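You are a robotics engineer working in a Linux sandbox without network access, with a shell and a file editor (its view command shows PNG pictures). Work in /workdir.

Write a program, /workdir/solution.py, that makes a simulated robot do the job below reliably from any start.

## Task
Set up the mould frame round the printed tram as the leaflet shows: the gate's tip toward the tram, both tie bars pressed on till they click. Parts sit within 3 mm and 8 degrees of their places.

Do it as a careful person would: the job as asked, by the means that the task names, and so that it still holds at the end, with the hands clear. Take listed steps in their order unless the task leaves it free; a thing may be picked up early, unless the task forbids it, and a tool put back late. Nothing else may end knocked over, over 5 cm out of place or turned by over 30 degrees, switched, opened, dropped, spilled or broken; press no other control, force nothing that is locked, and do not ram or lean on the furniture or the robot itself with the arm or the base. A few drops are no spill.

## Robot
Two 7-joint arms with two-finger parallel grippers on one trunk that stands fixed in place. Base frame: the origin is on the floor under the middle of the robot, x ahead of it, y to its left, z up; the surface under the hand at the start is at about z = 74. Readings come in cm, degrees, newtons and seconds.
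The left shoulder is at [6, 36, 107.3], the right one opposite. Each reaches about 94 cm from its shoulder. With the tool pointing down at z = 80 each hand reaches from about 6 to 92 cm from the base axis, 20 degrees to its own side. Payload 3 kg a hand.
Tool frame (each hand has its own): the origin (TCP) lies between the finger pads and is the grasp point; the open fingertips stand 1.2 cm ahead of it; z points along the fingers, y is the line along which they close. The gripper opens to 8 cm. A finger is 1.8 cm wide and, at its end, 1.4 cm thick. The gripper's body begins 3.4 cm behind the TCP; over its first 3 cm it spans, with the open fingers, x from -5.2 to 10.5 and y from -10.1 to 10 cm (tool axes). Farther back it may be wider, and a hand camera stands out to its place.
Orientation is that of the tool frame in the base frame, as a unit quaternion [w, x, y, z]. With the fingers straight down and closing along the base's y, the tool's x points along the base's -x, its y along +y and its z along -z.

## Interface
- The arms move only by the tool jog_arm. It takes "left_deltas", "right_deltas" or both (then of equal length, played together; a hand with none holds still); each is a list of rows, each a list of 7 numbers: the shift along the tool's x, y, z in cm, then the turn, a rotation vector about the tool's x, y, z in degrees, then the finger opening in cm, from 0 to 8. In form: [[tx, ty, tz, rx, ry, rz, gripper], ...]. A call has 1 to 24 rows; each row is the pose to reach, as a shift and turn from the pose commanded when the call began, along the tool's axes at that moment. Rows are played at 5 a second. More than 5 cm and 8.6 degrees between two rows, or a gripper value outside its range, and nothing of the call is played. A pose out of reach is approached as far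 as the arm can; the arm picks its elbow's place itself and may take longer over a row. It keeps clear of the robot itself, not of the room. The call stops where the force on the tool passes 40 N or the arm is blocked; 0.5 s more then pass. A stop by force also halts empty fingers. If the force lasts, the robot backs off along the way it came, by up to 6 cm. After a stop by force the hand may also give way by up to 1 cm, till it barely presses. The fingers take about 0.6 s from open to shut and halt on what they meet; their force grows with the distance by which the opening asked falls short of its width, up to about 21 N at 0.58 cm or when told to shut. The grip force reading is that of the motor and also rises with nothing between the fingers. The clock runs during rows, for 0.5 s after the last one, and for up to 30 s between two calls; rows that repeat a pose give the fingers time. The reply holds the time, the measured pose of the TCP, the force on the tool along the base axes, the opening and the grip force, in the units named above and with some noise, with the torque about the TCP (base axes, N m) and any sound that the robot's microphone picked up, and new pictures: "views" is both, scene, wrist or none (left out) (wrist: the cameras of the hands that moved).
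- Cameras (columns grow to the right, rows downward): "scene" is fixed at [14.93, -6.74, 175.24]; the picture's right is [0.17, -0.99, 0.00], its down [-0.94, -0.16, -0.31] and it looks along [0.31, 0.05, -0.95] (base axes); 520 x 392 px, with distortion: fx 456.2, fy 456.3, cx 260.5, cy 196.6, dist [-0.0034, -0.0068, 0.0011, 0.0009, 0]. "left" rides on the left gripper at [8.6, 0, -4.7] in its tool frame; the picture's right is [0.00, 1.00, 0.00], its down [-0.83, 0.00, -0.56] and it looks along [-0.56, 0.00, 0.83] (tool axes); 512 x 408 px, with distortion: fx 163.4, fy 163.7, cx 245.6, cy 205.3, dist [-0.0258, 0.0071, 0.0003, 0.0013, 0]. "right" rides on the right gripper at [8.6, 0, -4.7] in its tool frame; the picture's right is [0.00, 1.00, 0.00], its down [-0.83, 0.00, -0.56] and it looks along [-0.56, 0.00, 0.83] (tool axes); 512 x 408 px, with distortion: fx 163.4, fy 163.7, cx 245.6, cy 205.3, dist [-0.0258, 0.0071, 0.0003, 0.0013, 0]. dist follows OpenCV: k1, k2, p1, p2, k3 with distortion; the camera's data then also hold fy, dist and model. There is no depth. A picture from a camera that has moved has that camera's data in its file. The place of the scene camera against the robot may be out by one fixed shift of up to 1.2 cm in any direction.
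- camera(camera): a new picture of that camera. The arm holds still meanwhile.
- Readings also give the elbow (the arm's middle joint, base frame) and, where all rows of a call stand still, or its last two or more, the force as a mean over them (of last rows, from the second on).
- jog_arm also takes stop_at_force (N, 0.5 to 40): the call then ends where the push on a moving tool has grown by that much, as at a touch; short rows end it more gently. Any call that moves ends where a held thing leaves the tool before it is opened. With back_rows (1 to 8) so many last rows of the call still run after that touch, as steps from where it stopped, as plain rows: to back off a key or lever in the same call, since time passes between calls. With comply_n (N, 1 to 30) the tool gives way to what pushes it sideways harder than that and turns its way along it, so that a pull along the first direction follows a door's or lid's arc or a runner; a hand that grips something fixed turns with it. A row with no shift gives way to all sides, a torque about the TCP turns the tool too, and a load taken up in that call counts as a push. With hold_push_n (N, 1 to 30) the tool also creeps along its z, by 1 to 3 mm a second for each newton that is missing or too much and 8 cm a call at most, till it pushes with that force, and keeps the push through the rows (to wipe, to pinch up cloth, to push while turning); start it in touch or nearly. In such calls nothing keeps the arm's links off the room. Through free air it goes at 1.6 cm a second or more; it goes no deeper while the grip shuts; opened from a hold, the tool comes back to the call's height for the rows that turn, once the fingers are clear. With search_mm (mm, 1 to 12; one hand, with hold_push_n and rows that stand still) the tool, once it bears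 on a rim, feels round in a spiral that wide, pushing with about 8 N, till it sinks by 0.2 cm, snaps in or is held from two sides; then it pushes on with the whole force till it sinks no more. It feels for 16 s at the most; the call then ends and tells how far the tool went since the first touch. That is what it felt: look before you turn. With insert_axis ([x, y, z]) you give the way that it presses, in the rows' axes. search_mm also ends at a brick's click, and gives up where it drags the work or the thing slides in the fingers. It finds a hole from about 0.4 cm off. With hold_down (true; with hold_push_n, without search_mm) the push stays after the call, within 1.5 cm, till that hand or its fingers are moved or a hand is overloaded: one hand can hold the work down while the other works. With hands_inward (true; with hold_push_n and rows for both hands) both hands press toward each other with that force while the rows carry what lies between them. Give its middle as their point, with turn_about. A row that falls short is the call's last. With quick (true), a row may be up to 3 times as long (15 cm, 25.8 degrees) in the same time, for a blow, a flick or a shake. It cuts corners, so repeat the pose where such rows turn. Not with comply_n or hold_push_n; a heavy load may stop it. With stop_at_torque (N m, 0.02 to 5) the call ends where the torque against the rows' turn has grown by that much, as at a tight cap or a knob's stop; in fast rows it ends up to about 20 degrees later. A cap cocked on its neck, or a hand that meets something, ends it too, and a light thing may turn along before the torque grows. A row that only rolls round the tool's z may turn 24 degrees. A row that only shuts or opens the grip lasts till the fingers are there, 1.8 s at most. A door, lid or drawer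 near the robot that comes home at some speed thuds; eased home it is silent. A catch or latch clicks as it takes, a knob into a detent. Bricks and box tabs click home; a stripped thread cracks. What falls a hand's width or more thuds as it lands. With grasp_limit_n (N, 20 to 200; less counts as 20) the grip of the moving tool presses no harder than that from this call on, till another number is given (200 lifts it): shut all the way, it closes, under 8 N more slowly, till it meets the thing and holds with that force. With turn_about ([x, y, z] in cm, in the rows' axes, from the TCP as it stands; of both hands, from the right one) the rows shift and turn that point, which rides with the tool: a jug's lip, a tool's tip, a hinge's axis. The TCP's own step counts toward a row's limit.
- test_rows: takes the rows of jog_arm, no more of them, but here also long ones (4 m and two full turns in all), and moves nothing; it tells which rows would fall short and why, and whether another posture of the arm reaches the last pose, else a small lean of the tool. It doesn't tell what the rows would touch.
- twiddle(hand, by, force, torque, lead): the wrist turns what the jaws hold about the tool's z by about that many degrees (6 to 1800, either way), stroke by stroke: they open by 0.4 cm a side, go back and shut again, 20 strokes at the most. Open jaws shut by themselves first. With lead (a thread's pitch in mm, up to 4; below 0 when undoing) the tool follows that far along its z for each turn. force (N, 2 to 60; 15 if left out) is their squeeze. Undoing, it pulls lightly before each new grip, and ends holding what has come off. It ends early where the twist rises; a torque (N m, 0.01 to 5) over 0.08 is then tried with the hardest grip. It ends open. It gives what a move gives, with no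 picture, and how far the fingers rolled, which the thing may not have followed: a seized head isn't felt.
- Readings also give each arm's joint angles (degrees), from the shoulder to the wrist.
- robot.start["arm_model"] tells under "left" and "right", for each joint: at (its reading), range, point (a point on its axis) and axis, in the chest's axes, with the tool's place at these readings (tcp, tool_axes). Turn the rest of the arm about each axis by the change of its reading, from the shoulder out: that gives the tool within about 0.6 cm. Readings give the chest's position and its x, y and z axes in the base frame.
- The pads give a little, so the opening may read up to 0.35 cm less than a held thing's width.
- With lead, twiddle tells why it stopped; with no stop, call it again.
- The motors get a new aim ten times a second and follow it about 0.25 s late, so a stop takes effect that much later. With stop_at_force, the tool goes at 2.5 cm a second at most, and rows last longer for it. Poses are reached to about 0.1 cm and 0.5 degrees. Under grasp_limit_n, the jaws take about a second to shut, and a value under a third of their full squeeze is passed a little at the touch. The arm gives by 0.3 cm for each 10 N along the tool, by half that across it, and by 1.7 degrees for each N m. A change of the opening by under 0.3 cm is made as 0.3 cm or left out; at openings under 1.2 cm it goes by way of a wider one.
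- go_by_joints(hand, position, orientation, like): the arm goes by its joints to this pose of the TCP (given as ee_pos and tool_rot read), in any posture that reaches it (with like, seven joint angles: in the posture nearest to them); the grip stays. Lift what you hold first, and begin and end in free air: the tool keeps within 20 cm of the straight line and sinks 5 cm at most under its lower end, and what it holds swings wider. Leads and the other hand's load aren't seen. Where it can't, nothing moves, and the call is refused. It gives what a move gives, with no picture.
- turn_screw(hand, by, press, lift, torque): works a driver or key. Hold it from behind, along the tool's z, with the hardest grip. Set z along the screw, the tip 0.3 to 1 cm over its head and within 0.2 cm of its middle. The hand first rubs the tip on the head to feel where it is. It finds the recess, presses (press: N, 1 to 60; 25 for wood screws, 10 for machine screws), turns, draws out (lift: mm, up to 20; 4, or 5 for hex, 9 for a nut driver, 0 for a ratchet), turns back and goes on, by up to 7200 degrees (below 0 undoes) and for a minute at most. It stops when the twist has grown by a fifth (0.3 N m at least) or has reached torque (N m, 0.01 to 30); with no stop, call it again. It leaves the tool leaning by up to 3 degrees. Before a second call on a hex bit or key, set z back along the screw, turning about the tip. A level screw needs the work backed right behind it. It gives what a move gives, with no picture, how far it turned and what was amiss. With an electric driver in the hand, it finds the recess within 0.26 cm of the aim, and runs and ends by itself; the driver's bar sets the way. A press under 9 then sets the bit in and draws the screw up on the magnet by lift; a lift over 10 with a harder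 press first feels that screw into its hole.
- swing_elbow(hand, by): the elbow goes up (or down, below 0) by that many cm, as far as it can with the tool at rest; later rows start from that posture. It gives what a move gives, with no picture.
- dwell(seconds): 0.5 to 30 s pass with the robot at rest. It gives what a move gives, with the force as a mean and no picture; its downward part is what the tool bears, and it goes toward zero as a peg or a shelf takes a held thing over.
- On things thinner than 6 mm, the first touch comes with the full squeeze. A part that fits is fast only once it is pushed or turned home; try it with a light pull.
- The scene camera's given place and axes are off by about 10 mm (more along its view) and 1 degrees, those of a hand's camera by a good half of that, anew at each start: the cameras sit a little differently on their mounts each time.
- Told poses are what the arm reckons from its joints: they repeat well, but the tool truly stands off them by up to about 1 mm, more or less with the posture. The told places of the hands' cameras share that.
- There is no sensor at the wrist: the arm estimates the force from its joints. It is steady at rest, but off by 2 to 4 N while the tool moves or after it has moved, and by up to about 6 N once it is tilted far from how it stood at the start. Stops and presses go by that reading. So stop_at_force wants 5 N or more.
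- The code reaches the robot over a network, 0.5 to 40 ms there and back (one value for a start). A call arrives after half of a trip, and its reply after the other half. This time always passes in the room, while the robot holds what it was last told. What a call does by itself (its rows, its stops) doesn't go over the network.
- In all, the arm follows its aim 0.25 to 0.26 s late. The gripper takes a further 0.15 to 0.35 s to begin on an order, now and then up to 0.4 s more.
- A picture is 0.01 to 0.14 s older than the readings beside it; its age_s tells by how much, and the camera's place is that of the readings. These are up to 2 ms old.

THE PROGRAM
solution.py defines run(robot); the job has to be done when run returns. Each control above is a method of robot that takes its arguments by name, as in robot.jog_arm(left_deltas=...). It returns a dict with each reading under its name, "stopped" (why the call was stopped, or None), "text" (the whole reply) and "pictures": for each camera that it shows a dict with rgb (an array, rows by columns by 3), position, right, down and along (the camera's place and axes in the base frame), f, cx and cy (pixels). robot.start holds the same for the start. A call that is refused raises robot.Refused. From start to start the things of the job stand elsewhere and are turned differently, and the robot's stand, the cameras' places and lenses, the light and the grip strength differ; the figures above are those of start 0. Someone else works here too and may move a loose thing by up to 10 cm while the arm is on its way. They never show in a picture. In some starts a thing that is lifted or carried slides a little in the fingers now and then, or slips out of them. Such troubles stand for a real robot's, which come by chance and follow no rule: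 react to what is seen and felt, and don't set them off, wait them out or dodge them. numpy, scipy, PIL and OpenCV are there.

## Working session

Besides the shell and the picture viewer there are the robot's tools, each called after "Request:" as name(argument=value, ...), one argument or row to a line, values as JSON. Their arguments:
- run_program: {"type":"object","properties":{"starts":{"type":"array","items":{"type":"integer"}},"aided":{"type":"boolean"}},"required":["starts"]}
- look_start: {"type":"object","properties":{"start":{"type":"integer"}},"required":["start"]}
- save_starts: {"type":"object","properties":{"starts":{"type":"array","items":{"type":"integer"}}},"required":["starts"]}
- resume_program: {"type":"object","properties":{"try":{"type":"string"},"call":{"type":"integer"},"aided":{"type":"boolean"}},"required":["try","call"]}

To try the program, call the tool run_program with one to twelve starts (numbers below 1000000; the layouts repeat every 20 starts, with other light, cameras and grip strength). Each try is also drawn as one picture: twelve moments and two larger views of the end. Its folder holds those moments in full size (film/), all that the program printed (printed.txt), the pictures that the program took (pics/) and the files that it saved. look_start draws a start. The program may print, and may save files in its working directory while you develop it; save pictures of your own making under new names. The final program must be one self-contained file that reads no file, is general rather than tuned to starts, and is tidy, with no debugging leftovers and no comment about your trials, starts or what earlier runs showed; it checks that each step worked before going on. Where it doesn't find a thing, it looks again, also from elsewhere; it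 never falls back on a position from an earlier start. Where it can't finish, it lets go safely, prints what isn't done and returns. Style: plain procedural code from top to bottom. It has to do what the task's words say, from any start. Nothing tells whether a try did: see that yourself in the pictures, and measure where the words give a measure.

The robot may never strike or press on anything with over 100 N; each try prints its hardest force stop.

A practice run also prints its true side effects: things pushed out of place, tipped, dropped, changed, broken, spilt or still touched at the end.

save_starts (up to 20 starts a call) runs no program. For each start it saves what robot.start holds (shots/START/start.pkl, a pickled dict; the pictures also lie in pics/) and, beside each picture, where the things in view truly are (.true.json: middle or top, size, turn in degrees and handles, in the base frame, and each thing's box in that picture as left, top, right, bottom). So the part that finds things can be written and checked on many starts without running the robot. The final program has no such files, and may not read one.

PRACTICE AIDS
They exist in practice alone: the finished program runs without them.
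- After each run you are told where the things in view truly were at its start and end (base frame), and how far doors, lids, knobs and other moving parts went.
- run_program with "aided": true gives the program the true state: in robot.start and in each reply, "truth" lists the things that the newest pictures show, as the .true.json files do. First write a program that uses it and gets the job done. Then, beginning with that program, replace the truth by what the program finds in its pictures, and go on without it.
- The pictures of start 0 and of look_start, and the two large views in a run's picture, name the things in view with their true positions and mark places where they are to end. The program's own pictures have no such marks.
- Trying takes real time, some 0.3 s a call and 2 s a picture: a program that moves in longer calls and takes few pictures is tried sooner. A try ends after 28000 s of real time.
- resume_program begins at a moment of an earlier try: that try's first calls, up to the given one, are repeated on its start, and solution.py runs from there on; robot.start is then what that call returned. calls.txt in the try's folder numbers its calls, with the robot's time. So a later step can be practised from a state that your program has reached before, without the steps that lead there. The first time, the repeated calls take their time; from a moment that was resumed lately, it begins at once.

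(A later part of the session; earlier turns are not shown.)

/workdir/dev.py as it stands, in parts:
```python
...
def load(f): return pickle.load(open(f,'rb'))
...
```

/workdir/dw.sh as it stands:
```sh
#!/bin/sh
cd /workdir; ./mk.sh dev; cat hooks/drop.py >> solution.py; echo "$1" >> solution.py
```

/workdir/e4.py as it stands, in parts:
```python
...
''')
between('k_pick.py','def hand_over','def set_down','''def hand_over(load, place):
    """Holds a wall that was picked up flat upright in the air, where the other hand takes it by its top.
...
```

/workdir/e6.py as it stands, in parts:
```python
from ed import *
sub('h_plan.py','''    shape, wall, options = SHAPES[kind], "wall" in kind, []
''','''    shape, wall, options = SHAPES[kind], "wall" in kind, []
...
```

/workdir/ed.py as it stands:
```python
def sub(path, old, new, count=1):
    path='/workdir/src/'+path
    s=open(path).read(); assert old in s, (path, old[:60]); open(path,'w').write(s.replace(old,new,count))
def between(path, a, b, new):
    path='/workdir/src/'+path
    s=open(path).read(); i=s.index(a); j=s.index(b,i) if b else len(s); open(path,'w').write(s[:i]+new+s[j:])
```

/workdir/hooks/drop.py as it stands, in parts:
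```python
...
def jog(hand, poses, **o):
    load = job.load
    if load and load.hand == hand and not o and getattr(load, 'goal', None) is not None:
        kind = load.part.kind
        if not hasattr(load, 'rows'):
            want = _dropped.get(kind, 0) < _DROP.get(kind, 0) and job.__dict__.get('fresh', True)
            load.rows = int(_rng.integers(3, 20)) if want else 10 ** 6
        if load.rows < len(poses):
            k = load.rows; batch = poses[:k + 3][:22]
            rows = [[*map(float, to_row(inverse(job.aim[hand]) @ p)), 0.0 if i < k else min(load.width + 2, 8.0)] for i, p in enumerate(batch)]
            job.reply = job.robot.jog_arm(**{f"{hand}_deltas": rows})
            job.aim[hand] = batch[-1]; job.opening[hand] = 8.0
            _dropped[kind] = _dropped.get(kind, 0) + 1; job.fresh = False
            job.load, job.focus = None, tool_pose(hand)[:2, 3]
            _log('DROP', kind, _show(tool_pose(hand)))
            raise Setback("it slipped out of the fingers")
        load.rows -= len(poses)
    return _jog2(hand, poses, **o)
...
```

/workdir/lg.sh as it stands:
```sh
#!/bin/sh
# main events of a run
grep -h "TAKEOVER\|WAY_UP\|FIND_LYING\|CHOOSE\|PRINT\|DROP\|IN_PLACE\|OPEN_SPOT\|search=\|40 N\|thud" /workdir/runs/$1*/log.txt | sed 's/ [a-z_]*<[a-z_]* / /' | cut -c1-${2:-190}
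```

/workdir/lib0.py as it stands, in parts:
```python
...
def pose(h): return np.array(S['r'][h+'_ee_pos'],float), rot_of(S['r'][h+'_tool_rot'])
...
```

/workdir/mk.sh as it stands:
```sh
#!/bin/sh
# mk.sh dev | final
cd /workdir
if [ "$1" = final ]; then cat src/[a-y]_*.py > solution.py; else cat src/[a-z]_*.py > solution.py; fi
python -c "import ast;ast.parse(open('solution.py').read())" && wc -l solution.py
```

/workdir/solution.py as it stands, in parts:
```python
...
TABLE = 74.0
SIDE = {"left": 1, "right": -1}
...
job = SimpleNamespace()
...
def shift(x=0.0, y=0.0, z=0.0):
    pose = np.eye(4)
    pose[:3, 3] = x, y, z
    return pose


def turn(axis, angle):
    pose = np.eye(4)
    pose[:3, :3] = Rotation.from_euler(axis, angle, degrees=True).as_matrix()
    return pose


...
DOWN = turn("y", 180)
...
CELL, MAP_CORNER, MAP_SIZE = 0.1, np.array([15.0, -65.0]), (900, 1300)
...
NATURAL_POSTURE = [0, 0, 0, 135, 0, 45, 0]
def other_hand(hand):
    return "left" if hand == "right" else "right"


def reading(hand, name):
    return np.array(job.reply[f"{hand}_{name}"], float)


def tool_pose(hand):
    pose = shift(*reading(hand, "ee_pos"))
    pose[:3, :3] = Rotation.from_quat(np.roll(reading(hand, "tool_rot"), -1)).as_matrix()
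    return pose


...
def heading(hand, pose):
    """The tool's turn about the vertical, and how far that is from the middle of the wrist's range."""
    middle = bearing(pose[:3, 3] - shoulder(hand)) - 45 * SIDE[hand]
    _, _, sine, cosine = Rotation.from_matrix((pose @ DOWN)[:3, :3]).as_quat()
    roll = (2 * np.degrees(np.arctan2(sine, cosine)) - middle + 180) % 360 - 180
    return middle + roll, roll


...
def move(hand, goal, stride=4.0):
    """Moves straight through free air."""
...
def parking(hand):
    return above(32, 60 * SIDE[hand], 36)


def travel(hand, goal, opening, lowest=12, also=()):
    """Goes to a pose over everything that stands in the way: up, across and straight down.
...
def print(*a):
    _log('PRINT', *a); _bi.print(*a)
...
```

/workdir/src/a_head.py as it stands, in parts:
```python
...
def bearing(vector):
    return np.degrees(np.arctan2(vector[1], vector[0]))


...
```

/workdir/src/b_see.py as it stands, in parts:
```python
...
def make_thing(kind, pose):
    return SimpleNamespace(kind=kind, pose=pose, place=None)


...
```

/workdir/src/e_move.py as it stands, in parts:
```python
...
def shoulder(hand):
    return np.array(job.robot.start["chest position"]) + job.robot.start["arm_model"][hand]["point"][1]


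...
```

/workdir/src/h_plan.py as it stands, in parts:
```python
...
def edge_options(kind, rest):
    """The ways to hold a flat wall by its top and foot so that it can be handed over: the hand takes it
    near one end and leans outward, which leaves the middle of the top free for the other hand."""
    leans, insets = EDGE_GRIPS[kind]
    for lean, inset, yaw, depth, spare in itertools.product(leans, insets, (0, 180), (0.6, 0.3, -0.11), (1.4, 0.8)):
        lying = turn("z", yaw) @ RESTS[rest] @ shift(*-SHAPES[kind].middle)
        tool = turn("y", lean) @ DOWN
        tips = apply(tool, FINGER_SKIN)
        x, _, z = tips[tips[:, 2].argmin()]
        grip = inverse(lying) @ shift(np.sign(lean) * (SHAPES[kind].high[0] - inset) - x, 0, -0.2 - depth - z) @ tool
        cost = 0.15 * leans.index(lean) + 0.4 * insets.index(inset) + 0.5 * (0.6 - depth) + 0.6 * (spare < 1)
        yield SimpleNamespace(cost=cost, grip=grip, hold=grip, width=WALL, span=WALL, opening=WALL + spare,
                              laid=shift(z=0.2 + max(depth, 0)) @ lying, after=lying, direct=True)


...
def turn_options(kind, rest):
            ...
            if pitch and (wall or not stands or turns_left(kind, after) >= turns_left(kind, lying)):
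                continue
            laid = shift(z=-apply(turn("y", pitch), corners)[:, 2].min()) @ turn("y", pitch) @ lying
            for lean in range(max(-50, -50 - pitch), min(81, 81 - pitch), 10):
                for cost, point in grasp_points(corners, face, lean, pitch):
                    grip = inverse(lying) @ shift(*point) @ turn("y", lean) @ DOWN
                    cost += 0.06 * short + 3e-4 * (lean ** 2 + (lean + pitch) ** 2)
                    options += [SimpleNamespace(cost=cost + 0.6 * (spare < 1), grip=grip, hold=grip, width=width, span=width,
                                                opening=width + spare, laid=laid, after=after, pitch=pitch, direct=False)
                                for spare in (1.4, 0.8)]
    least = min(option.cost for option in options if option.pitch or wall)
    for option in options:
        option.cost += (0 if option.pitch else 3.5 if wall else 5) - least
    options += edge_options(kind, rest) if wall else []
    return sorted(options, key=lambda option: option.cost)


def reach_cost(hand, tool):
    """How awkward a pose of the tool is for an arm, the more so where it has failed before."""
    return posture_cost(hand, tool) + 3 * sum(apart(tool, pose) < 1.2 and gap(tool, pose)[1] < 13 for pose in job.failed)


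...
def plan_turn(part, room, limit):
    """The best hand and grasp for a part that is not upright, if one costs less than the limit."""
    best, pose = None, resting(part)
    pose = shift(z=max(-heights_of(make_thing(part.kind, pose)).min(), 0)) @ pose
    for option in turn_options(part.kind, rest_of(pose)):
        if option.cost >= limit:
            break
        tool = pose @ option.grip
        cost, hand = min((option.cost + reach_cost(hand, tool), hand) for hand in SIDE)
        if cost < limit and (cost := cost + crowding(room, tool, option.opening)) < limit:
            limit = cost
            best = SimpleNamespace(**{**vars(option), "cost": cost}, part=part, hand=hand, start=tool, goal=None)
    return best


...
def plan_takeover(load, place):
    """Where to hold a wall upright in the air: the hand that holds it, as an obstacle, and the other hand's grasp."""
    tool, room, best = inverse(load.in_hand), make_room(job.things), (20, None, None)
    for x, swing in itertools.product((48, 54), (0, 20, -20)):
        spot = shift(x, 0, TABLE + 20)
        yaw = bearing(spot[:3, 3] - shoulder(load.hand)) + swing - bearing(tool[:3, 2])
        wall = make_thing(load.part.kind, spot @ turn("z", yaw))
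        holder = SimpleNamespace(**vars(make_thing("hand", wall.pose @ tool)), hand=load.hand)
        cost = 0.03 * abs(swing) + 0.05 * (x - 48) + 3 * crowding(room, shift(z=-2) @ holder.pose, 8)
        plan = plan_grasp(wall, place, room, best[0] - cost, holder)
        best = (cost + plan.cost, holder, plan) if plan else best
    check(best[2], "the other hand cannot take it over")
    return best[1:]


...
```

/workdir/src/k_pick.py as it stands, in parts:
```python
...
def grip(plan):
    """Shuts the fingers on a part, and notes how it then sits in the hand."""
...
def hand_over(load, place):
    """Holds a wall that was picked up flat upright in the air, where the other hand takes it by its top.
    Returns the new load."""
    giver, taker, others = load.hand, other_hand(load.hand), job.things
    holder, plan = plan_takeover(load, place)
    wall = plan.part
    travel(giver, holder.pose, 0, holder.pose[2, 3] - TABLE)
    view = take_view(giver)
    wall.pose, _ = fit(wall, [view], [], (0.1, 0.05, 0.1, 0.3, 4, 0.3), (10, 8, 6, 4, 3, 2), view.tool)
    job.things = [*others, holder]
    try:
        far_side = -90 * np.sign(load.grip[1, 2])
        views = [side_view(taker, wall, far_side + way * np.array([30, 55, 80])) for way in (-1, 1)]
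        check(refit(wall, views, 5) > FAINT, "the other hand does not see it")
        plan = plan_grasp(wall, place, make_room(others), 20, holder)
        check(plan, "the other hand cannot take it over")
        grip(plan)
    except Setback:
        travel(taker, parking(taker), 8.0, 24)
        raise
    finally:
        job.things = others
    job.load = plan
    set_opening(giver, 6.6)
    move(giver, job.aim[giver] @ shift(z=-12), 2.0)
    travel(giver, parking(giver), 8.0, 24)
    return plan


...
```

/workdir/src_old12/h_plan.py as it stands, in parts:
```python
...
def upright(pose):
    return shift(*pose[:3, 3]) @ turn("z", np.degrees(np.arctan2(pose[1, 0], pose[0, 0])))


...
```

```bash
cd /workdir; cat > hooks/hold.py <<'E'

def run(robot):
    job.robot, job.reply = robot, robot.start
    job.aim = {hand: tool_pose(hand) for hand in SIDE}; job.opening = {hand: 8.0 for hand in SIDE}
    job.things, job.load, job.clicked = [], None, False; job.surroundings = np.zeros(MAP_SIZE, np.float32)
    _bi.print(robot.start['arm_model']['right']['range'])
    for hand in ('right', 'left'):
        s = SIDE[hand]
        travel(other_hand(hand), parking(other_hand(hand)), 8, 30)
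        for cam in (1, -1):
            for head, x, h in itertools.product((50, 70, 90, 110), (44, 54), (24,)):
                job.reply = robot.go_by_joints(hand=hand, position=[46, 20 * s, 105], orientation=[0, 0, 1, 0], like=NATURAL_POSTURE)
                job.aim[hand] = tool_pose(hand)
                z = turn('z', -s * head)[:3, 0]; y = np.array([0, 0, cam * s]); T = shift(x, 0, TABLE + h); T[:3, :3] = np.c_[np.cross(y, z), y, z]
                try:
                    move(hand, shift(46, 10 * s, 100) @ turn('z', heading(hand, T)[0]) @ DOWN)
                    move(hand, T); ok = 'ok '
                except Setback: ok = 'BAD'
                _bi.print(hand, 'cam', T[:3, 0].round(1), 'head', head, 'x', x, ok, 'roll %.0f' % heading(hand, T)[1], reading(hand, 'joint angles').round(), reading(hand, 'elbow').round())
E
./mk.sh dev; cat hooks/hold.py >> solution.py
```

```text
1992 solution.py
```

Request:
run_program(
  starts=[20],
  aided=true,
)

```text
start 20: the program crashed; ended at 81 s after 26 calls; force stops 0; side effects: none; picture: runs/028_start20/film.png
truly, at the start (base frame, cm): parting bed middle [66.2, -24.2, 75.1], turned -96.0 degrees; printed tram middle [60.8, 2.5, 75.1], turned 73.0 degrees; pouring gate middle [67.8, -6.8, 74.9], turned 36.0 degrees; locating cone middle [58.8, -12.8, 74.8], turned -63.0 degrees; locating cone middle [40.1, -16.6, 74.8], turned 0.0 degrees; locating cone middle [48.1, -21.7, 74.8], turned -35.0 degrees; long mould wall middle [47.7, 20.3, 77.3], turned -62.0 degrees; long mould wall middle [43.6, 18.2, 77.3], turned -62.0 degrees; short mould wall middle [39.5, 16.0, 77.3], turned -62.0 degrees; short mould wall middle [35.5, 13.9, 77.3], turned -62.0 degrees; tie bar middle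 [66.0, 24.0, 74.6], turned -35.0 degrees; tie bar middle [41.5, -10.3, 74.6], turned -24.0 degrees; green plug middle [55.2, 40.7, 74.7], turned -90.0 degrees; green plug middle [55.2, 47.3, 74.7], turned -90.0 degrees; filter housing middle [61.8, -41.5, 76.0], turned -95.0 degrees; dust filter middle [51.8, -35.5, 75.0], turned 90.0 degrees
truly, at the end (base frame, cm): parting bed middle [66.2, -24.2, 75.1], turned -96.0 degrees; printed tram middle [60.8, 2.5, 75.1], turned 73.0 degrees; pouring gate middle [67.8, -6.8, 74.9], turned 36.0 degrees; locating cone middle [58.8, -12.8, 74.8], turned -63.0 degrees; locating cone middle [48.1, -21.7, 74.8], turned -35.0 degrees; long mould wall middle [47.7, 20.3, 77.3], turned -62.0 degrees; long mould wall middle [43.6, 18.2, 77.3], turned -62.0 degrees; short mould wall middle [39.5, 16.0, 77.3], turned -62.0 degrees; short mould wall middle [35.5, 13.9, 77.3], turned -62.0 degrees; tie bar middle [66.0, 24.0, 74.6], turned -35.0 degrees; tie bar middle [41.5, -10.3, 74.6], turned -24.0 degrees; slotted block middle [41.6, 17.1, 74.9], turned -62.0 degrees; yellow lead middle [43.6, 59.0, 74.3]; red lead middle [43.5, 74.0, 74.3]; green lead middle [43.6, 44.0, 74.3]; mould leaflet middle [82.8, -1.9, 87.3], turned -85.0 degrees
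[[-164.0, 164.0], [-99.0, 99.0], [-164.0, 164.0], [6.0, 174.0], [-164.0, 164.0], [-33.0, 179.0], [-209.0, 119.0]]
right cam [ 0.8 -0.6  0. ] head 50 x 44 BAD roll 52 [ -40.  -53.   88.  155.  164.   56. -208.] [ -8. -14. 126.]
right cam [ 0.8 -0.6  0. ] head 50 x 54 BAD roll 58 [ -60.  -55.   96.  144.  164.   65. -209.] [  0.  -9. 125.]
right cam [ 0.9 -0.3  0. ] head 70 x 44 BAD roll 72 [ 120.  -99. -104.  136. -162.    8.  -34.] [ 28. -59. 100.]
right cam [ 0.9 -0.3  0. ] head 70 x 54 ok  roll 78 [ 132.  -90. -110.  137.  -45.  -25. -148.] [ 33. -54. 104.]
right cam [ 1. -0.  0.] head 90 x 44 ok  roll 92 [ 119.  -98. -105.  151.  -17.   -1. -181.] [ 28. -59. 101.]
Traceback (most recent call last):
  File "solution.py", line 2004, in run
    job.reply = robot.go_by_joints(hand=hand, position=[46, 20 * s, 105], orientation=[0, 0, 1, 0], like=NATURAL_POSTURE)
                ~~~~~~~~~~~~~~~~~~^^^^^^^^^^^^^^^^^^^^^^^^^^^^^^^^^^^^^^^^^^^^^^^^^^^^^^^^^^^^^^^^^^^^^^^^^^^^^^^^^^^^^^^
Refused: it found no way there; nothing moved
```

```bash
cd /workdir; cat > hooks/hold.py <<'E'

def run(robot):
    job.robot, job.reply = robot, robot.start
    job.aim = {hand: tool_pose(hand) for hand in SIDE}; job.opening = {hand: 8.0 for hand in SIDE}
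    job.things, job.load, job.clicked = [], None, False; job.surroundings = np.zeros(MAP_SIZE, np.float32)
    for hand in ('right', 'left'):
        s = SIDE[hand]
        travel(other_hand(hand), parking(other_hand(hand)), 8, 30)
        for cam in (1, -1):
            for head, (x, y), h in itertools.product((150, 130, 110), ((42, 6), (46, 0)), (24,)):
                try: job.reply = robot.go_by_joints(hand=hand, position=[46, 20 * s, 105], orientation=[0, 0, 1, 0], like=NATURAL_POSTURE)
                except robot.Refused: _bi.print('refused')
                job.aim[hand] = tool_pose(hand)
                z = turn('z', -s * head)[:3, 0]; up = np.array([0, 0, cam * s]); T = shift(x, y * s, TABLE + h); T[:3, :3] = np.c_[np.cross(up, z), up, z]
                pre = shift(46, 10 * s, 100) @ turn('z', heading(hand, T)[0]) @ DOWN
                try:
                    move(hand, pre); q0 = reading(hand, 'joint angles').round()
                    move(hand, T); ok = 'ok '
                except Setback: ok = 'BAD'
                _bi.print(hand[0], 'cam', cam, 'head', head, 'x', x, ok, 'roll %.0f' % heading(hand, T)[1], q0, reading(hand, 'joint angles').round(), reading(hand, 'elbow').round())
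                try: move(hand, pre)
                except Setback: pass
E
./mk.sh dev; cat hooks/hold.py >> solution.py
```

```text
1992 solution.py
```

Request:
run_program(
  starts=[20],
  aided=true,
)

```text
start 20: the program ran to its end; ended at 359 s after 111 calls; force stops 0; side effects: none; picture: runs/029_start20/film.png
truly, at the start (base frame, cm): parting bed middle [66.2, -24.2, 75.1], turned -96.0 degrees; printed tram middle [60.8, 2.5, 75.1], turned 73.0 degrees; pouring gate middle [67.8, -6.8, 74.9], turned 36.0 degrees; locating cone middle [58.8, -12.8, 74.8], turned -63.0 degrees; locating cone middle [40.1, -16.6, 74.8], turned 0.0 degrees; locating cone middle [48.1, -21.7, 74.8], turned -35.0 degrees; long mould wall middle [47.7, 20.3, 77.3], turned -62.0 degrees; long mould wall middle [43.6, 18.2, 77.3], turned -62.0 degrees; short mould wall middle [39.5, 16.0, 77.3], turned -62.0 degrees; short mould wall middle [35.5, 13.9, 77.3], turned -62.0 degrees; tie bar middle [66.0, 24.0, 74.6], turned -35.0 degrees; tie bar middle [41.5, -10.3, 74.6], turned -24.0 degrees; green plug middle [55.2, 40.7, 74.7], turned -90.0 degrees; green plug middle [55.2, 47.3, 74.7], turned -90.0 degrees; filter housing middle [61.8, -41.5, 76.0], turned -95.0 degrees; dust filter middle [51.8, -35.5, 75.0], turned 90.0 degrees
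truly, at the end (base frame, cm): parting bed middle [66.2, -24.2, 75.1], turned -96.0 degrees; printed tram middle [60.8, 2.5, 75.1], turned 73.0 degrees; pouring gate middle [67.8, -6.8, 74.9], turned 36.0 degrees; locating cone middle [58.8, -12.8, 74.8], turned -63.0 degrees; locating cone middle [40.1, -16.6, 74.8], turned 0.0 degrees; locating cone middle [48.1, -21.7, 74.8], turned -35.0 degrees; long mould wall middle [47.7, 20.3, 77.3], turned -62.0 degrees; long mould wall middle [43.6, 18.2, 77.3], turned -62.0 degrees; short mould wall middle [39.5, 16.0, 77.3], turned -62.0 degrees; short mould wall middle [35.5, 13.9, 77.3], turned -62.0 degrees; tie bar middle [66.0, 24.0, 74.6], turned -35.0 degrees; tie bar middle [41.5, -10.3, 74.6], turned -24.0 degrees; slotted block middle [41.6, 17.1, 74.9], turned -62.0 degrees; filter chassis middle [51.8, -57.0, 75.0], turned -90.0 degrees; green plug middle [55.2, 40.7, 74.7], turned -90.0 degrees; filter fan middle [44.8, -42.0, 75.0], turned -78.0 degrees
m 1 head 110 x 46 ok  roll 113 [  36.   -7.   -3.  138.   -1.   49. -167.] [ 123.  -88. -100.  136.    8.   32. -196.] [ 30. -58. 107.]
r cam -1 head 150 x 42 ok  roll -25 [ 22.  -7.  11. 137.   2.  50. -28.] [ 10.  31.   8. 110.  52. 113. -57.] [ 29. -31. 130.]
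r cam -1 head 150 x 46 ok  roll -27 [ 22.  -7.  11. 137.   1.  50. -28.] [ 10.  40.  14.  97.  54. 111. -50.] [ 32. -30. 126.]
r cam -1 head 130 x 42 ok  roll -45 [ 19.  -7.  14. 138.   2.  49.  -9.] [  9.  22.   5. 125.  67. 102. -59.] [ 25. -32. 134.]
r cam -1 head 130 x 46 ok  roll -47 [ 20.  -7.  13. 137.   2.  50.  -8.] [  9.  29.  11. 114.  69.  98. -54.] [ 28. -31. 131.]
r cam -1 head 110 x 42 ok  roll -65 [ 18.  -7.  15. 138.   2.  49.  11.] [ 14.  13.  -0. 139.  84.  93. -63.] [ 21. -32. 136.]
r cam -1 head 110 x 46 ok  roll -67 [ 18.  -7.  15. 138.   2.  49.  11.] [ 12.  20.   7. 129.  88.  88. -59.] [ 24. -31. 134.]
l cam 1 head 150 x 42 ok  roll -155 [  39.   -7.   -6.  138.   -1.   49. -206.] [ 132.  -82. -103.  115.    4.   85. -195.] [ 33.  54. 110.]
l cam 1 head 150 x 46 ok  roll -153 [  40.   -7.   -7.  138.   -1.   49. -206.] [ 144.  -84. -103.  102.    4.   85. -194.] [ 36.  48. 109.]
l cam 1 head 130 x 42 ok  roll -135 [  38.   -7.   -5.  138.   -1.   50. -187.] [ 119.  -84. -102.  132.    4.   60. -195.] [ 28.  60. 109.]
l cam 1 head 130 x 46 ok  roll -133 [  38.   -7.   -5.  138.   -1.   49. -186.] [ 132.  -84. -101.  120.    6.   59. -194.] [ 33.  54. 109.]
l cam 1 head 110 x 42 ok  roll -115 [  36.   -7.   -3.  138.   -0.   49. -167.] [ 112.  -76. -100.  146.   23.   38. -209.] [ 25.  62. 113.]
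l cam 1 head 110 x 46 ok  roll -113 [  36.   -7.   -3.  138.   -1.   49. -167.] [ 123.  -88. -100.  136.    8.   32. -196.] [ 30.  58. 107.]
l cam -1 head 150 x 42 ok  roll 25 [ 23.  -7.  10. 137.   1.  49. -28.] [ 10.  31.   8. 110.  52. 113. -57.] [ 29.  31. 130.]
l cam -1 head 150 x 46 ok  roll 27 [ 22.  -7.  11. 138.   2.  49. -28.] [ 10.  40.  13.  97.  55. 111. -50.] [ 32.  29. 126.]
l cam -1 head 130 x 42 ok  roll 45 [ 20.  -7.  13. 137.   2.  50.  -8.] [ 10.  22.   4. 125.  67. 103. -60.] [ 25.  32. 133.]
l cam -1 head 130 x 46 ok  roll 47 [ 20.  -7.  13. 138.   2.  49.  -9.] [  9.  29.  10. 114.  70.  99. -54.] [ 28.  31. 131.]
l cam -1 head 110 x 42 ok  roll 65 [ 18.  -7.  15. 138.   2.  49.  11.] [ 14.  13.  -0. 139.  84.  93. -63.] [ 21.  32. 136.]
l cam -1 head 110 x 46 ok  roll 67 [ 18.  -7.  15. 138.   2.  49.  11.] [ 12.  20.   7. 129.  88.  88. -59.] [ 24.  31. 134.]
```

```bash
cd /workdir; cat > e7.py <<'E'
from ed import *
sub('h_plan.py','''    near one end and leans outward, which leaves the middle of the top free for the other hand."""''','''    near one end and leans outward, which leaves the middle of the top free for the other hand.
    Each suits the one hand that has its camera toward the robot when it holds the wall upright."""''')
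sub('h_plan.py','''laid=shift(z=0.2 + max(depth, 0)) @ lying, after=lying, direct=True)''','''laid=shift(z=0.2 + max(depth, 0)) @ lying, after=lying, direct=True,
                              hands=["right" if grip[2, 1] > 0 else "left"])''')
sub('h_plan.py','pitch=pitch, direct=False)','pitch=pitch,\n                                                direct=False, hands=SIDE)')
sub('h_plan.py','''        cost, hand = min((option.cost + reach_cost(hand, tool), hand) for hand in SIDE)''','''        cost, hand = min((option.cost + reach_cost(hand, tool), hand) for hand in option.hands)''')
sub('h_plan.py','''    for x, swing in itertools.product((48, 54), (0, 20, -20)):
        spot = shift(x, 0, TABLE + 20)
        yaw = bearing(spot[:3, 3] - shoulder(load.hand)) + swing - bearing(tool[:3, 2])
        wall = make_thing(load.part.kind, spot @ turn("z", yaw))
''','''    for y, swing in itertools.product((0, -8, 8), (0, 15, -15)):
        yaw = -120 * SIDE[load.hand] + swing - bearing(tool[:3, 2])
        wall = make_thing(load.part.kind, shift(42, y, TABLE + 20) @ turn("z", yaw))
''')
sub('h_plan.py','0.03 * abs(swing) + 0.05 * (x - 48) + 3','0.03 * abs(swing) + 0.1 * abs(y) + 3')
sub('k_pick.py','''    wall = plan.part
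    travel(giver, holder.pose, 0, holder.pose[2, 3] - TABLE)
''','''    wall, level = plan.part, shift(*holder.pose[:3, 3]) @ turn("z", heading(giver, holder.pose)[0]) @ DOWN
    travel(giver, level, 0, level[2, 3] - TABLE)
    move(giver, holder.pose)
''')
sub('k_pick.py','''        travel(taker, parking(taker), 8.0, 24)
        raise
''','''        travel(taker, parking(taker), 8.0, 24)
        move(giver, level)
        raise
''')
sub('k_pick.py','job.aim[giver] @ shift(z=-12)','job.aim[giver] @ shift(z=-10)')
E
python e7.py; python t36.py; sed -i 's/_rng.integers(3, 20)/_rng.integers(*_ROWS)/' hooks/drop.py; echo "_ROWS = (1, 12)" >> hooks/drop.py;  ./dw.sh "_SKIP=('bed','cone','tram','gate','tie bar'); _DROP={'long wall':2,'short wall':2}; _ROWS=(2,9)"
```

```text
short wall 0 right cost 3.7 grip [0.   1.16 2.56] z [ 0. -1. -0.] 0.2s | cost 1.5 [0.   0.   4.55] [ 0.  0. -1.] open 1.7999999999999998 at [42.58 -1.   96.56] [-0.5   0.87 -0.  ] roll 31 0.4s
short wall 60 left cost 2.5 grip [2.16 1.41 2.55] z [-0.64 -0.77 -0.  ] 0.0s | cost 4.0 [-1.    0.    4.55] [ 0.  0. -1.] open 1.7999999999999998 at [43.88  1.76 96.55] [-0.5  -0.87 -0.  ] roll 57 0.6s
short wall 120 left cost 1.3 grip [2.16 1.41 2.55] z [-0.64 -0.77 -0.  ] 0.0s | cost 4.0 [-1.    0.    4.55] [ 0.  0. -1.] open 1.7999999999999998 at [43.88  1.76 96.55] [-0.5  -0.87 -0.  ] roll 57 0.6s
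short wall 180 right cost 3.7 grip [-0.    1.16  2.54] z [-0. -1. -0.] 0.0s | the other hand cannot take it over
short wall 240 right cost 0.5 grip [-2.29  1.39  2.55] z [ 0.71 -0.71 -0.  ] 0.0s | cost 3.6 [ 0.6  -0.    4.55] [-0.  0. -1.] open 1.8000000000000007 at [43.85 -1.94 96.55] [-0.5   0.87 -0.  ] roll -57 0.6s
short wall 300 right cost 3.6 grip [-0.01  1.14  2.55] z [ 0. -1. -0.] 0.0s | the other hand cannot take it over
1996 solution.pyTraceback (most recent call last):
  File "/workdir/t36.py", line 16, in <module>
    job.things=base+[part]; t=time.time(); p=plan_push(part,PLACES[kind][0],room,20); print('push',p and (p.cost,p.step,p.on_top,show(p.start)),time.time()-t)
                                                                                                                 ^^^^^^
AttributeError: 'types.SimpleNamespace' object has no attribute 'step'
```

Request:
run_program(
  starts=[22,23],
  aided=true,
)

```text
start 22: the program ran to its end; ended at 963 s after 589 calls; force stops 0; side effects: none; picture: runs/030_start22/film.png
truly, at the start (base frame, cm): parting bed middle [76.3, -19.8, 75.1], turned -87.0 degrees; printed tram middle [65.3, -21.3, 75.1], turned 10.0 degrees; pouring gate middle [44.5, -23.1, 74.9], turned 34.0 degrees; locating cone middle [48.8, -3.3, 74.8], turned -118.0 degrees; locating cone middle [52.6, 4.1, 74.8], turned -6.0 degrees; locating cone middle [72.7, 3.9, 74.8], turned -101.0 degrees; long mould wall middle [62.5, 17.2, 77.3], turned -100.0 degrees; long mould wall middle [58.0, 18.0, 77.3], turned -100.0 degrees; short mould wall middle [53.4, 18.8, 77.3], turned -100.0 degrees; short mould wall middle [48.9, 19.6, 77.3], turned -100.0 degrees; tie bar middle [86.9, 16.2, 74.6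], turned -119.0 degrees; tie bar middle [71.2, 9.7, 74.6], turned 59.0 degrees; green plug middle [65.2, 35.7, 74.7], turned -90.0 degrees; green plug middle [65.2, 42.3, 74.7], turned -90.0 degrees; green lead middle [53.6, 39.0, 74.3]; slotted block middle [55.7, 18.4, 74.9], turned -100.0 degrees
truly, at the end (base frame, cm): parting bed middle [76.3, -19.8, 75.1], turned -87.0 degrees; printed tram middle [65.3, -21.3, 75.1], turned 10.0 degrees; pouring gate middle [44.5, -23.1, 74.9], turned 34.0 degrees; locating cone middle [48.8, -3.3, 74.8], turned -118.0 degrees; locating cone middle [53.7, 5.1, 74.8], turned -3.0 degrees; locating cone middle [72.7, 3.9, 74.8], turned -101.0 degrees; long mould wall middle [59.7, -4.9, 77.7], turned -90.0 degrees; long mould wall middle [66.0, -4.9, 77.7], turned 90.0 degrees; short mould wall middle [62.8, 2.3, 77.7], turned -180.0 degrees; short mould wall middle [62.8, -12.2, 77.7], turned 180.0 degrees; tie bar middle [86.9, 16.2, 74.6], turned -119.0 degrees; tie bar middle [71.2, 9.7, 74.6], turned 59.0 degrees; yellow lead middle [53.6, 54.0, 74.3]; red lead middle [53.5, 69.0, 74.3]; filter fan middle [54.8, -47.0, 75.0], turned -78.0 degrees
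long wall: it slipped out of the fingers
long wall: it slipped out of the fingers
short wall: it slipped out of the fingers
short wall: it slipped out of the fingers
The mould frame is set up.

start 23: the program ran to its end; ended at 908 s after 555 calls; force stops 0; side effects: none; picture: runs/030_start23/film.png
truly, at the start (base frame, cm): parting bed middle [66.5, -17.7, 75.1], turned 33.0 degrees; printed tram middle [53.0, -16.1, 75.1], turned -103.0 degrees; pouring gate middle [64.2, -1.6, 75.2], turned -34.0 degrees; locating cone middle [48.5, -3.6, 74.8], turned 154.0 degrees; locating cone middle [70.0, 1.8, 74.8], turned 106.0 degrees; locating cone middle [47.0, -0.1, 74.8], turned 128.0 degrees; long mould wall middle [55.2, 23.1, 77.3], turned -67.0 degrees; long mould wall middle [51.0, 21.3, 77.3], turned -67.0 degrees; short mould wall middle [46.7, 19.5, 77.3], turned -67.0 degrees; short mould wall middle [42.5, 17.6, 77.3], turned -67.0 degrees; tie bar middle [73.7, 11.6, 74.6], turned 175.0 degrees; tie bar middle [43.9, 6.9, 74.6], turned -65.0 degrees; dust filter middle [56.8, -35.5, 75.0], turned 90.0 degrees; slotted block middle [48.9, 20.4, 74.9], turned -67.0 degrees; filter fan middle [49.8, -42.0, 75.0], turned -78.0 degrees; filter housing middle [66.8, -41.5, 76.0], turned -95.0 degrees
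truly, at the end (base frame, cm): parting bed middle [66.5, -17.7, 75.1], turned 33.0 degrees; printed tram middle [53.0, -16.1, 75.1], turned -103.0 degrees; pouring gate middle [64.2, -1.6, 75.2], turned -34.0 degrees; locating cone middle [48.5, -3.6, 74.8], turned 154.0 degrees; locating cone middle [70.0, 1.8, 74.8], turned 106.0 degrees; locating cone middle [47.0, -0.1, 74.8], turned 128.0 degrees; long mould wall middle [54.7, 0.0, 77.7], turned -90.0 degrees; long mould wall middle [60.9, 0.0, 77.7], turned -90.0 degrees; short mould wall middle [57.8, -7.2, 77.7], turned -180.0 degrees; short mould wall middle [57.8, 7.2, 77.7], turned -180.0 degrees; tie bar middle [73.7, 11.6, 74.6], turned 175.0 degrees; tie bar middle [43.9, 7.0, 74.6], turned -65.0 degrees; green lead middle [48.6, 44.0, 74.3]; filter fan middle [49.8, -42.0, 75.0], turned -78.0 degrees; filter chassis middle [56.8, -57.0, 75.0], turned -90.0 degrees
long wall: it slipped out of the fingers
long wall: it slipped out of the fingers
short wall: it slipped out of the fingers
short wall: it slipped out of the fingers
The mould frame is set up.
```

```bash
cd /workdir; ./lg.sh 030_start22 200; echo; ./lg.sh 030_start23 200
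```

```text
#54 CHOOSE long wall (57.98 18.11 74.80|80.4 t0.0) left cost 0.7 grip (0.00 0.00 4.55|-0.0 t0.0) open 1.8  
#65 DROP long wall (66.00 -4.90 87.96|90.2 t0.2)
#65 PRINT long wall: it slipped out of the fingers
#81 FIND_LYING L0 v30+4 long wall (65.42 -4.08 75.79) rest2 tilt 83 s0.76 TRUE [65.5, -4.1, 75.8] tilt 97 4s
#97 RIGHT_WAY_UP FLIP up [ 0.79  0.6  -0.11] from 8 views 
#97 CHOOSE long wall (63.40 -5.61 76.08|126.5 t83.4) right cost 4.0 grip (1.23 1.13 2.55|-180.0 t90.0) open 6.5 TURN 0 lean -5 
#112 OPEN_SPOT (52.79 -26.27 74.20|120.0 t90.0) 
#133 FIND_LYING L1 v44+4 long wall (55.04 -24.95 74.23) rest2 tilt 90 s0.88 TRUE [55.1, -24.9, 74.2] tilt 90 3s
#149 RIGHT_WAY_UP  up [0.86 0.5  0.  ] from 8 views 
#149 CHOOSE long wall (52.84 -26.23 74.23|-59.7 t90.0) right cost 0.6 grip (4.44 -1.35 2.55|-160.0 t90.0) open 6.5 EDGE 
#166 PLAN_TAKEOVER (46.52 -0.46 96.55|-150.0 t90.0) long wall (42.00 0.00 94.00|9.8 t0.0) left cost 1.5 grip (0.00 0.00 4.55|-0.0 t10.0) open 1.8  
#205 IN_PLACE long wall True 
#205 CHOOSE long wall (62.53 17.35 74.80|80.3 t0.0) left cost 0.7 grip (0.00 0.00 4.55|-0.0 t0.0) open 1.8  
#216 DROP long wall (59.73 -4.88 87.97|90.2 t0.1)
#216 PRINT long wall: it slipped out of the fingers
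#232 FIND_LYING L2 v70+4 long wall (58.17 -4.48 77.73) rest0 tilt 17 s0.88 TRUE [58.3, -4.5, 77.7] tilt 18 4s
#232 CHOOSE long wall (58.83 -4.87 75.30|59.5 t17.4) right cost 0.6 grip (0.00 0.00 4.55|180.0 t0.0) open 1.8  
#261 IN_PLACE long wall True 
#261 CHOOSE short wall (53.41 18.88 74.80|80.0 t0.0) right cost 1.4 grip (0.00 0.00 4.55|180.0 t0.0) open 1.8  
#272 DROP short wall (60.14 -3.70 88.08|-158.2 t0.3)
#272 PRINT short wall: it slipped out of the fingers
#287 FIND_LYING L3 v86+4 short wall (54.06 -3.85 74.85) rest2 tilt 85 s0.79 TRUE [54.1, -3.8, 74.8] tilt 96 4s
#303 RIGHT_WAY_UP FLIP up [-0.63  0.77 -0.09] from 8 views 
#303 CHOOSE short wall (48.85 19.63 74.80|80.4 t0.0) right cost 1.4 grip (0.00 0.00 4.55|180.0 t0.0) open 1.8  
#332 IN_PLACE short wall True 
#332 CHOOSE short wall (55.67 -5.82 75.09|-140.1 t84.6) left cost 6.7 grip (1.14 1.40 2.55|150.0 t90.0) open 6.5 TURN 0 lean 38 
#346 OPEN_SPOT (75.21 15.72 74.20|-120.0 t90.0) 
#373 FIND_LYING L4 v106+4 short wall (73.02 17.06 74.26) rest1 tilt 90 s0.85 TRUE [73.0, 17.0, 74.2] tilt 90 3s
#389 RIGHT_WAY_UP  up [-0.86  0.5   0.  ] from 8 views 
#389 CHOOSE short wall (75.23 15.78 74.26|-120.2 t90.0) left cost 0.8 grip (2.16 1.41 2.55|140.0 t90.0) open 6.5 EDGE 
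#404 PLAN_TAKEOVER (43.90 1.64 96.55|150.0 t90.0) short wall (42.00 0.00 94.00|10.0 t0.0) right cost 4.0 grip (-1.00 0.00 4.55|180.0 t0.0) open 1.8  
#428 DROP short wall (50.50 0.79 94.05|-69.6 t9.6)
#428 PRINT short wall: it slipped out of the fingers
#445 FIND_LYING L5 v126+4 cone (53.72 5.19 74.81) rest0 tilt 0 s0.98 TRUE [53.7, 5.1, 74.8] tilt 0 3s
#454 FIND_LYING L6 v130+4 short wall (52.54 1.71 74.23) rest2 tilt 90 s0.85 TRUE [52.5, 1.6, 74.2] tilt 90 4s
#470 RIGHT_WAY_UP  up [0.59 0.81 0.  ] from 8 views 
#470 CHOOSE short wall (51.04 -0.35 74.23|-36.1 t90.0) left cost 5.2 grip (1.29 -1.14 2.55|180.0 t90.0) open 6.5 TURN 0 lean -0 
#486 OPEN_SPOT (52.27 -10.79 74.20|150.0 t90.0) 
#511 FIND_LYING L7 v144+4 short wall (50.83 -13.00 74.24) rest2 tilt 90 s0.77 TRUE [50.9, -13.0, 74.2] tilt 90 3s
#527 RIGHT_WAY_UP  up [-0.5  -0.87  0.  ] from 8 views 
#527 CHOOSE short wall (52.10 -10.79 74.24|150.1 t90.0) right cost 0.5 grip (2.29 -1.39 2.55|-135.0 t90.0) open 6.5 EDGE 
#548 PLAN_TAKEOVER (43.92 -1.80 96.55|-150.0 t90.0) short wall (42.00 0.00 94.00|-15.0 t0.0) left cost 2.9 grip (-0.60 0.00 4.55|180.0 t0.0) open 1.8  
#586 IN_PLACE short wall True 
#589 PRINT The mould frame is set up.

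#54 CHOOSE long wall (51.01 21.45 74.80|113.4 t0.0) left cost 0.6 grip (0.00 0.00 4.55|-0.0 t0.0) open 1.8  
#65 DROP long wall (61.15 -0.04 87.91|90.2 t0.1)
#65 PRINT long wall: it slipped out of the fingers
#83 FIND_LYING L0 v30+4 long wall (60.27 4.35 77.80) rest0 tilt 0 s0.80 TRUE [60.2, 4.3, 77.7] tilt 0 4s
#83 CHOOSE long wall (60.27 4.35 75.25|-78.6 t0.0) left cost 0.9 grip (0.00 0.00 4.55|180.0 t0.0) open 1.8  
#111 IN_PLACE long wall True 
#111 CHOOSE long wall (55.25 23.28 74.80|113.5 t0.0) left cost 0.6 grip (0.00 0.00 4.55|-0.0 t0.0) open 1.8  
#122 DROP long wall (55.07 11.56 87.97|101.8 t0.4)
#122 PRINT long wall: it slipped out of the fingers
#138 FIND_LYING L1 v46+4 long wall (53.65 16.59 75.90) rest1 tilt 89 s0.70 TRUE [53.6, 16.6, 75.9] tilt 90 4s
#154 RIGHT_WAY_UP  up [-0.95 -0.3   0.02] from 8 views 
#154 CHOOSE long wall (56.08 17.36 75.85|-72.4 t88.9) left cost 3.6 grip (1.23 1.13 2.55|-180.0 t90.0) open 6.5 TURN 0 lean 4 
#165 OPEN_SPOT (69.55 21.00 74.20|-90.0 t90.0) 
#186 FIND_LYING L2 v60+4 long wall (67.22 21.09 74.22) rest1 tilt 90 s0.83 TRUE [67.1, 21.0, 74.2] tilt 90 3s
#202 RIGHT_WAY_UP  up [-1. -0.  0.] from 8 views 
#202 CHOOSE long wall (69.77 21.09 74.22|-89.9 t90.0) left cost 0.4 grip (4.44 1.35 2.55|160.0 t90.0) open 6.5 EDGE 
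#216 PLAN_TAKEOVER (46.57 0.42 96.55|150.0 t90.0) long wall (42.00 0.00 94.00|-10.3 t0.0) right cost 1.5 grip (0.00 0.00 4.55|-0.0 t10.0) open 1.8  
#254 IN_PLACE long wall True 
#254 CHOOSE short wall (42.55 17.69 74.80|112.4 t0.0) right cost 1.4 grip (0.00 0.00 4.55|180.0 t0.0) open 1.8  
#268 DROP short wall (46.63 11.03 86.39|-96.6 t0.0)
#268 PRINT short wall: it slipped out of the fingers
#285 FIND_LYING L3 v86+4 short wall (45.30 3.31 74.24) rest2 tilt 90 s0.77 TRUE [45.2, 3.2, 74.2] tilt 90 4s
#301 RIGHT_WAY_UP  up [0.9  0.44 0.  ] from 8 views 
#301 CHOOSE short wall (46.75 19.59 74.80|112.6 t0.0) right cost 1.4 grip (0.00 0.00 4.55|180.0 t0.0) open 1.8  
#332 IN_PLACE short wall True 
#332 CHOOSE short wall (43.00 2.20 74.24|-64.2 t90.0) right cost 4.8 PUSH (48.33 4.99 75.84|-154.2 t15.0) to (array([-6.37, -3.68,  0.  ]), 0) 
#361 FIND_LYING L4 v105+4 short wall (38.96 0.04 74.24) rest1 tilt 90 s0.79 TRUE [38.9, 0.0, 74.2] tilt 90 3s
#377 RIGHT_WAY_UP  up [0.9  0.43 0.  ] from 8 views 
#377 CHOOSE short wall (36.65 -1.06 74.24|115.4 t90.0) right cost 1.5 grip (-2.29 1.39 2.55|45.0 t90.0) open 6.5 EDGE 
#395 PLAN_TAKEOVER (43.91 -1.70 96.55|-150.0 t90.0) short wall (42.00 0.00 94.00|164.9 t0.0) left cost 3.4 grip (0.60 -0.00 4.55|-0.0 t0.0) open 1.8  
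#418 DROP short wall (46.27 2.29 95.61|40.3 t10.1)
#418 PRINT short wall: it slipped out of the fingers
#434 FIND_LYING L5 v125+4 short wall (44.60 4.31 74.92) rest2 tilt 72 s0.78 TRUE [44.5, 4.2, 74.9] tilt 72 3s
#450 RIGHT_WAY_UP  up [-0.4   0.86  0.32] from 8 views 
#450 CHOOSE short wall (45.62 2.12 74.11|24.9 t71.6) right cost 6.4 grip (-0.00 -1.40 4.64|-90.0 t60.0) open 6.8 TURN 0 lean 12 
#464 OPEN_SPOT (45.73 -25.21 74.20|-30.0 t90.0) 
#485 FIND_LYING L6 v139+4 short wall (46.94 -23.03 74.28) rest1 tilt 90 s0.80 TRUE [47.0, -23.0, 74.2] tilt 90 3s
#501 RIGHT_WAY_UP  up [0.49 0.87 0.  ] from 8 views 
#501 CHOOSE short wall (45.68 -25.25 74.28|150.5 t90.0) right cost 0.5 grip (-2.29 1.39 2.55|45.0 t90.0) open 6.5 EDGE 
#514 PLAN_TAKEOVER (43.84 -1.83 96.55|-150.0 t90.0) short wall (42.00 0.00 94.00|165.1 t0.0) left cost 3.4 grip (0.60 -0.00 4.55|-0.0 t0.0) open 1.8  
#552 IN_PLACE short wall True 
#555 PRINT The mould frame is set up.
```

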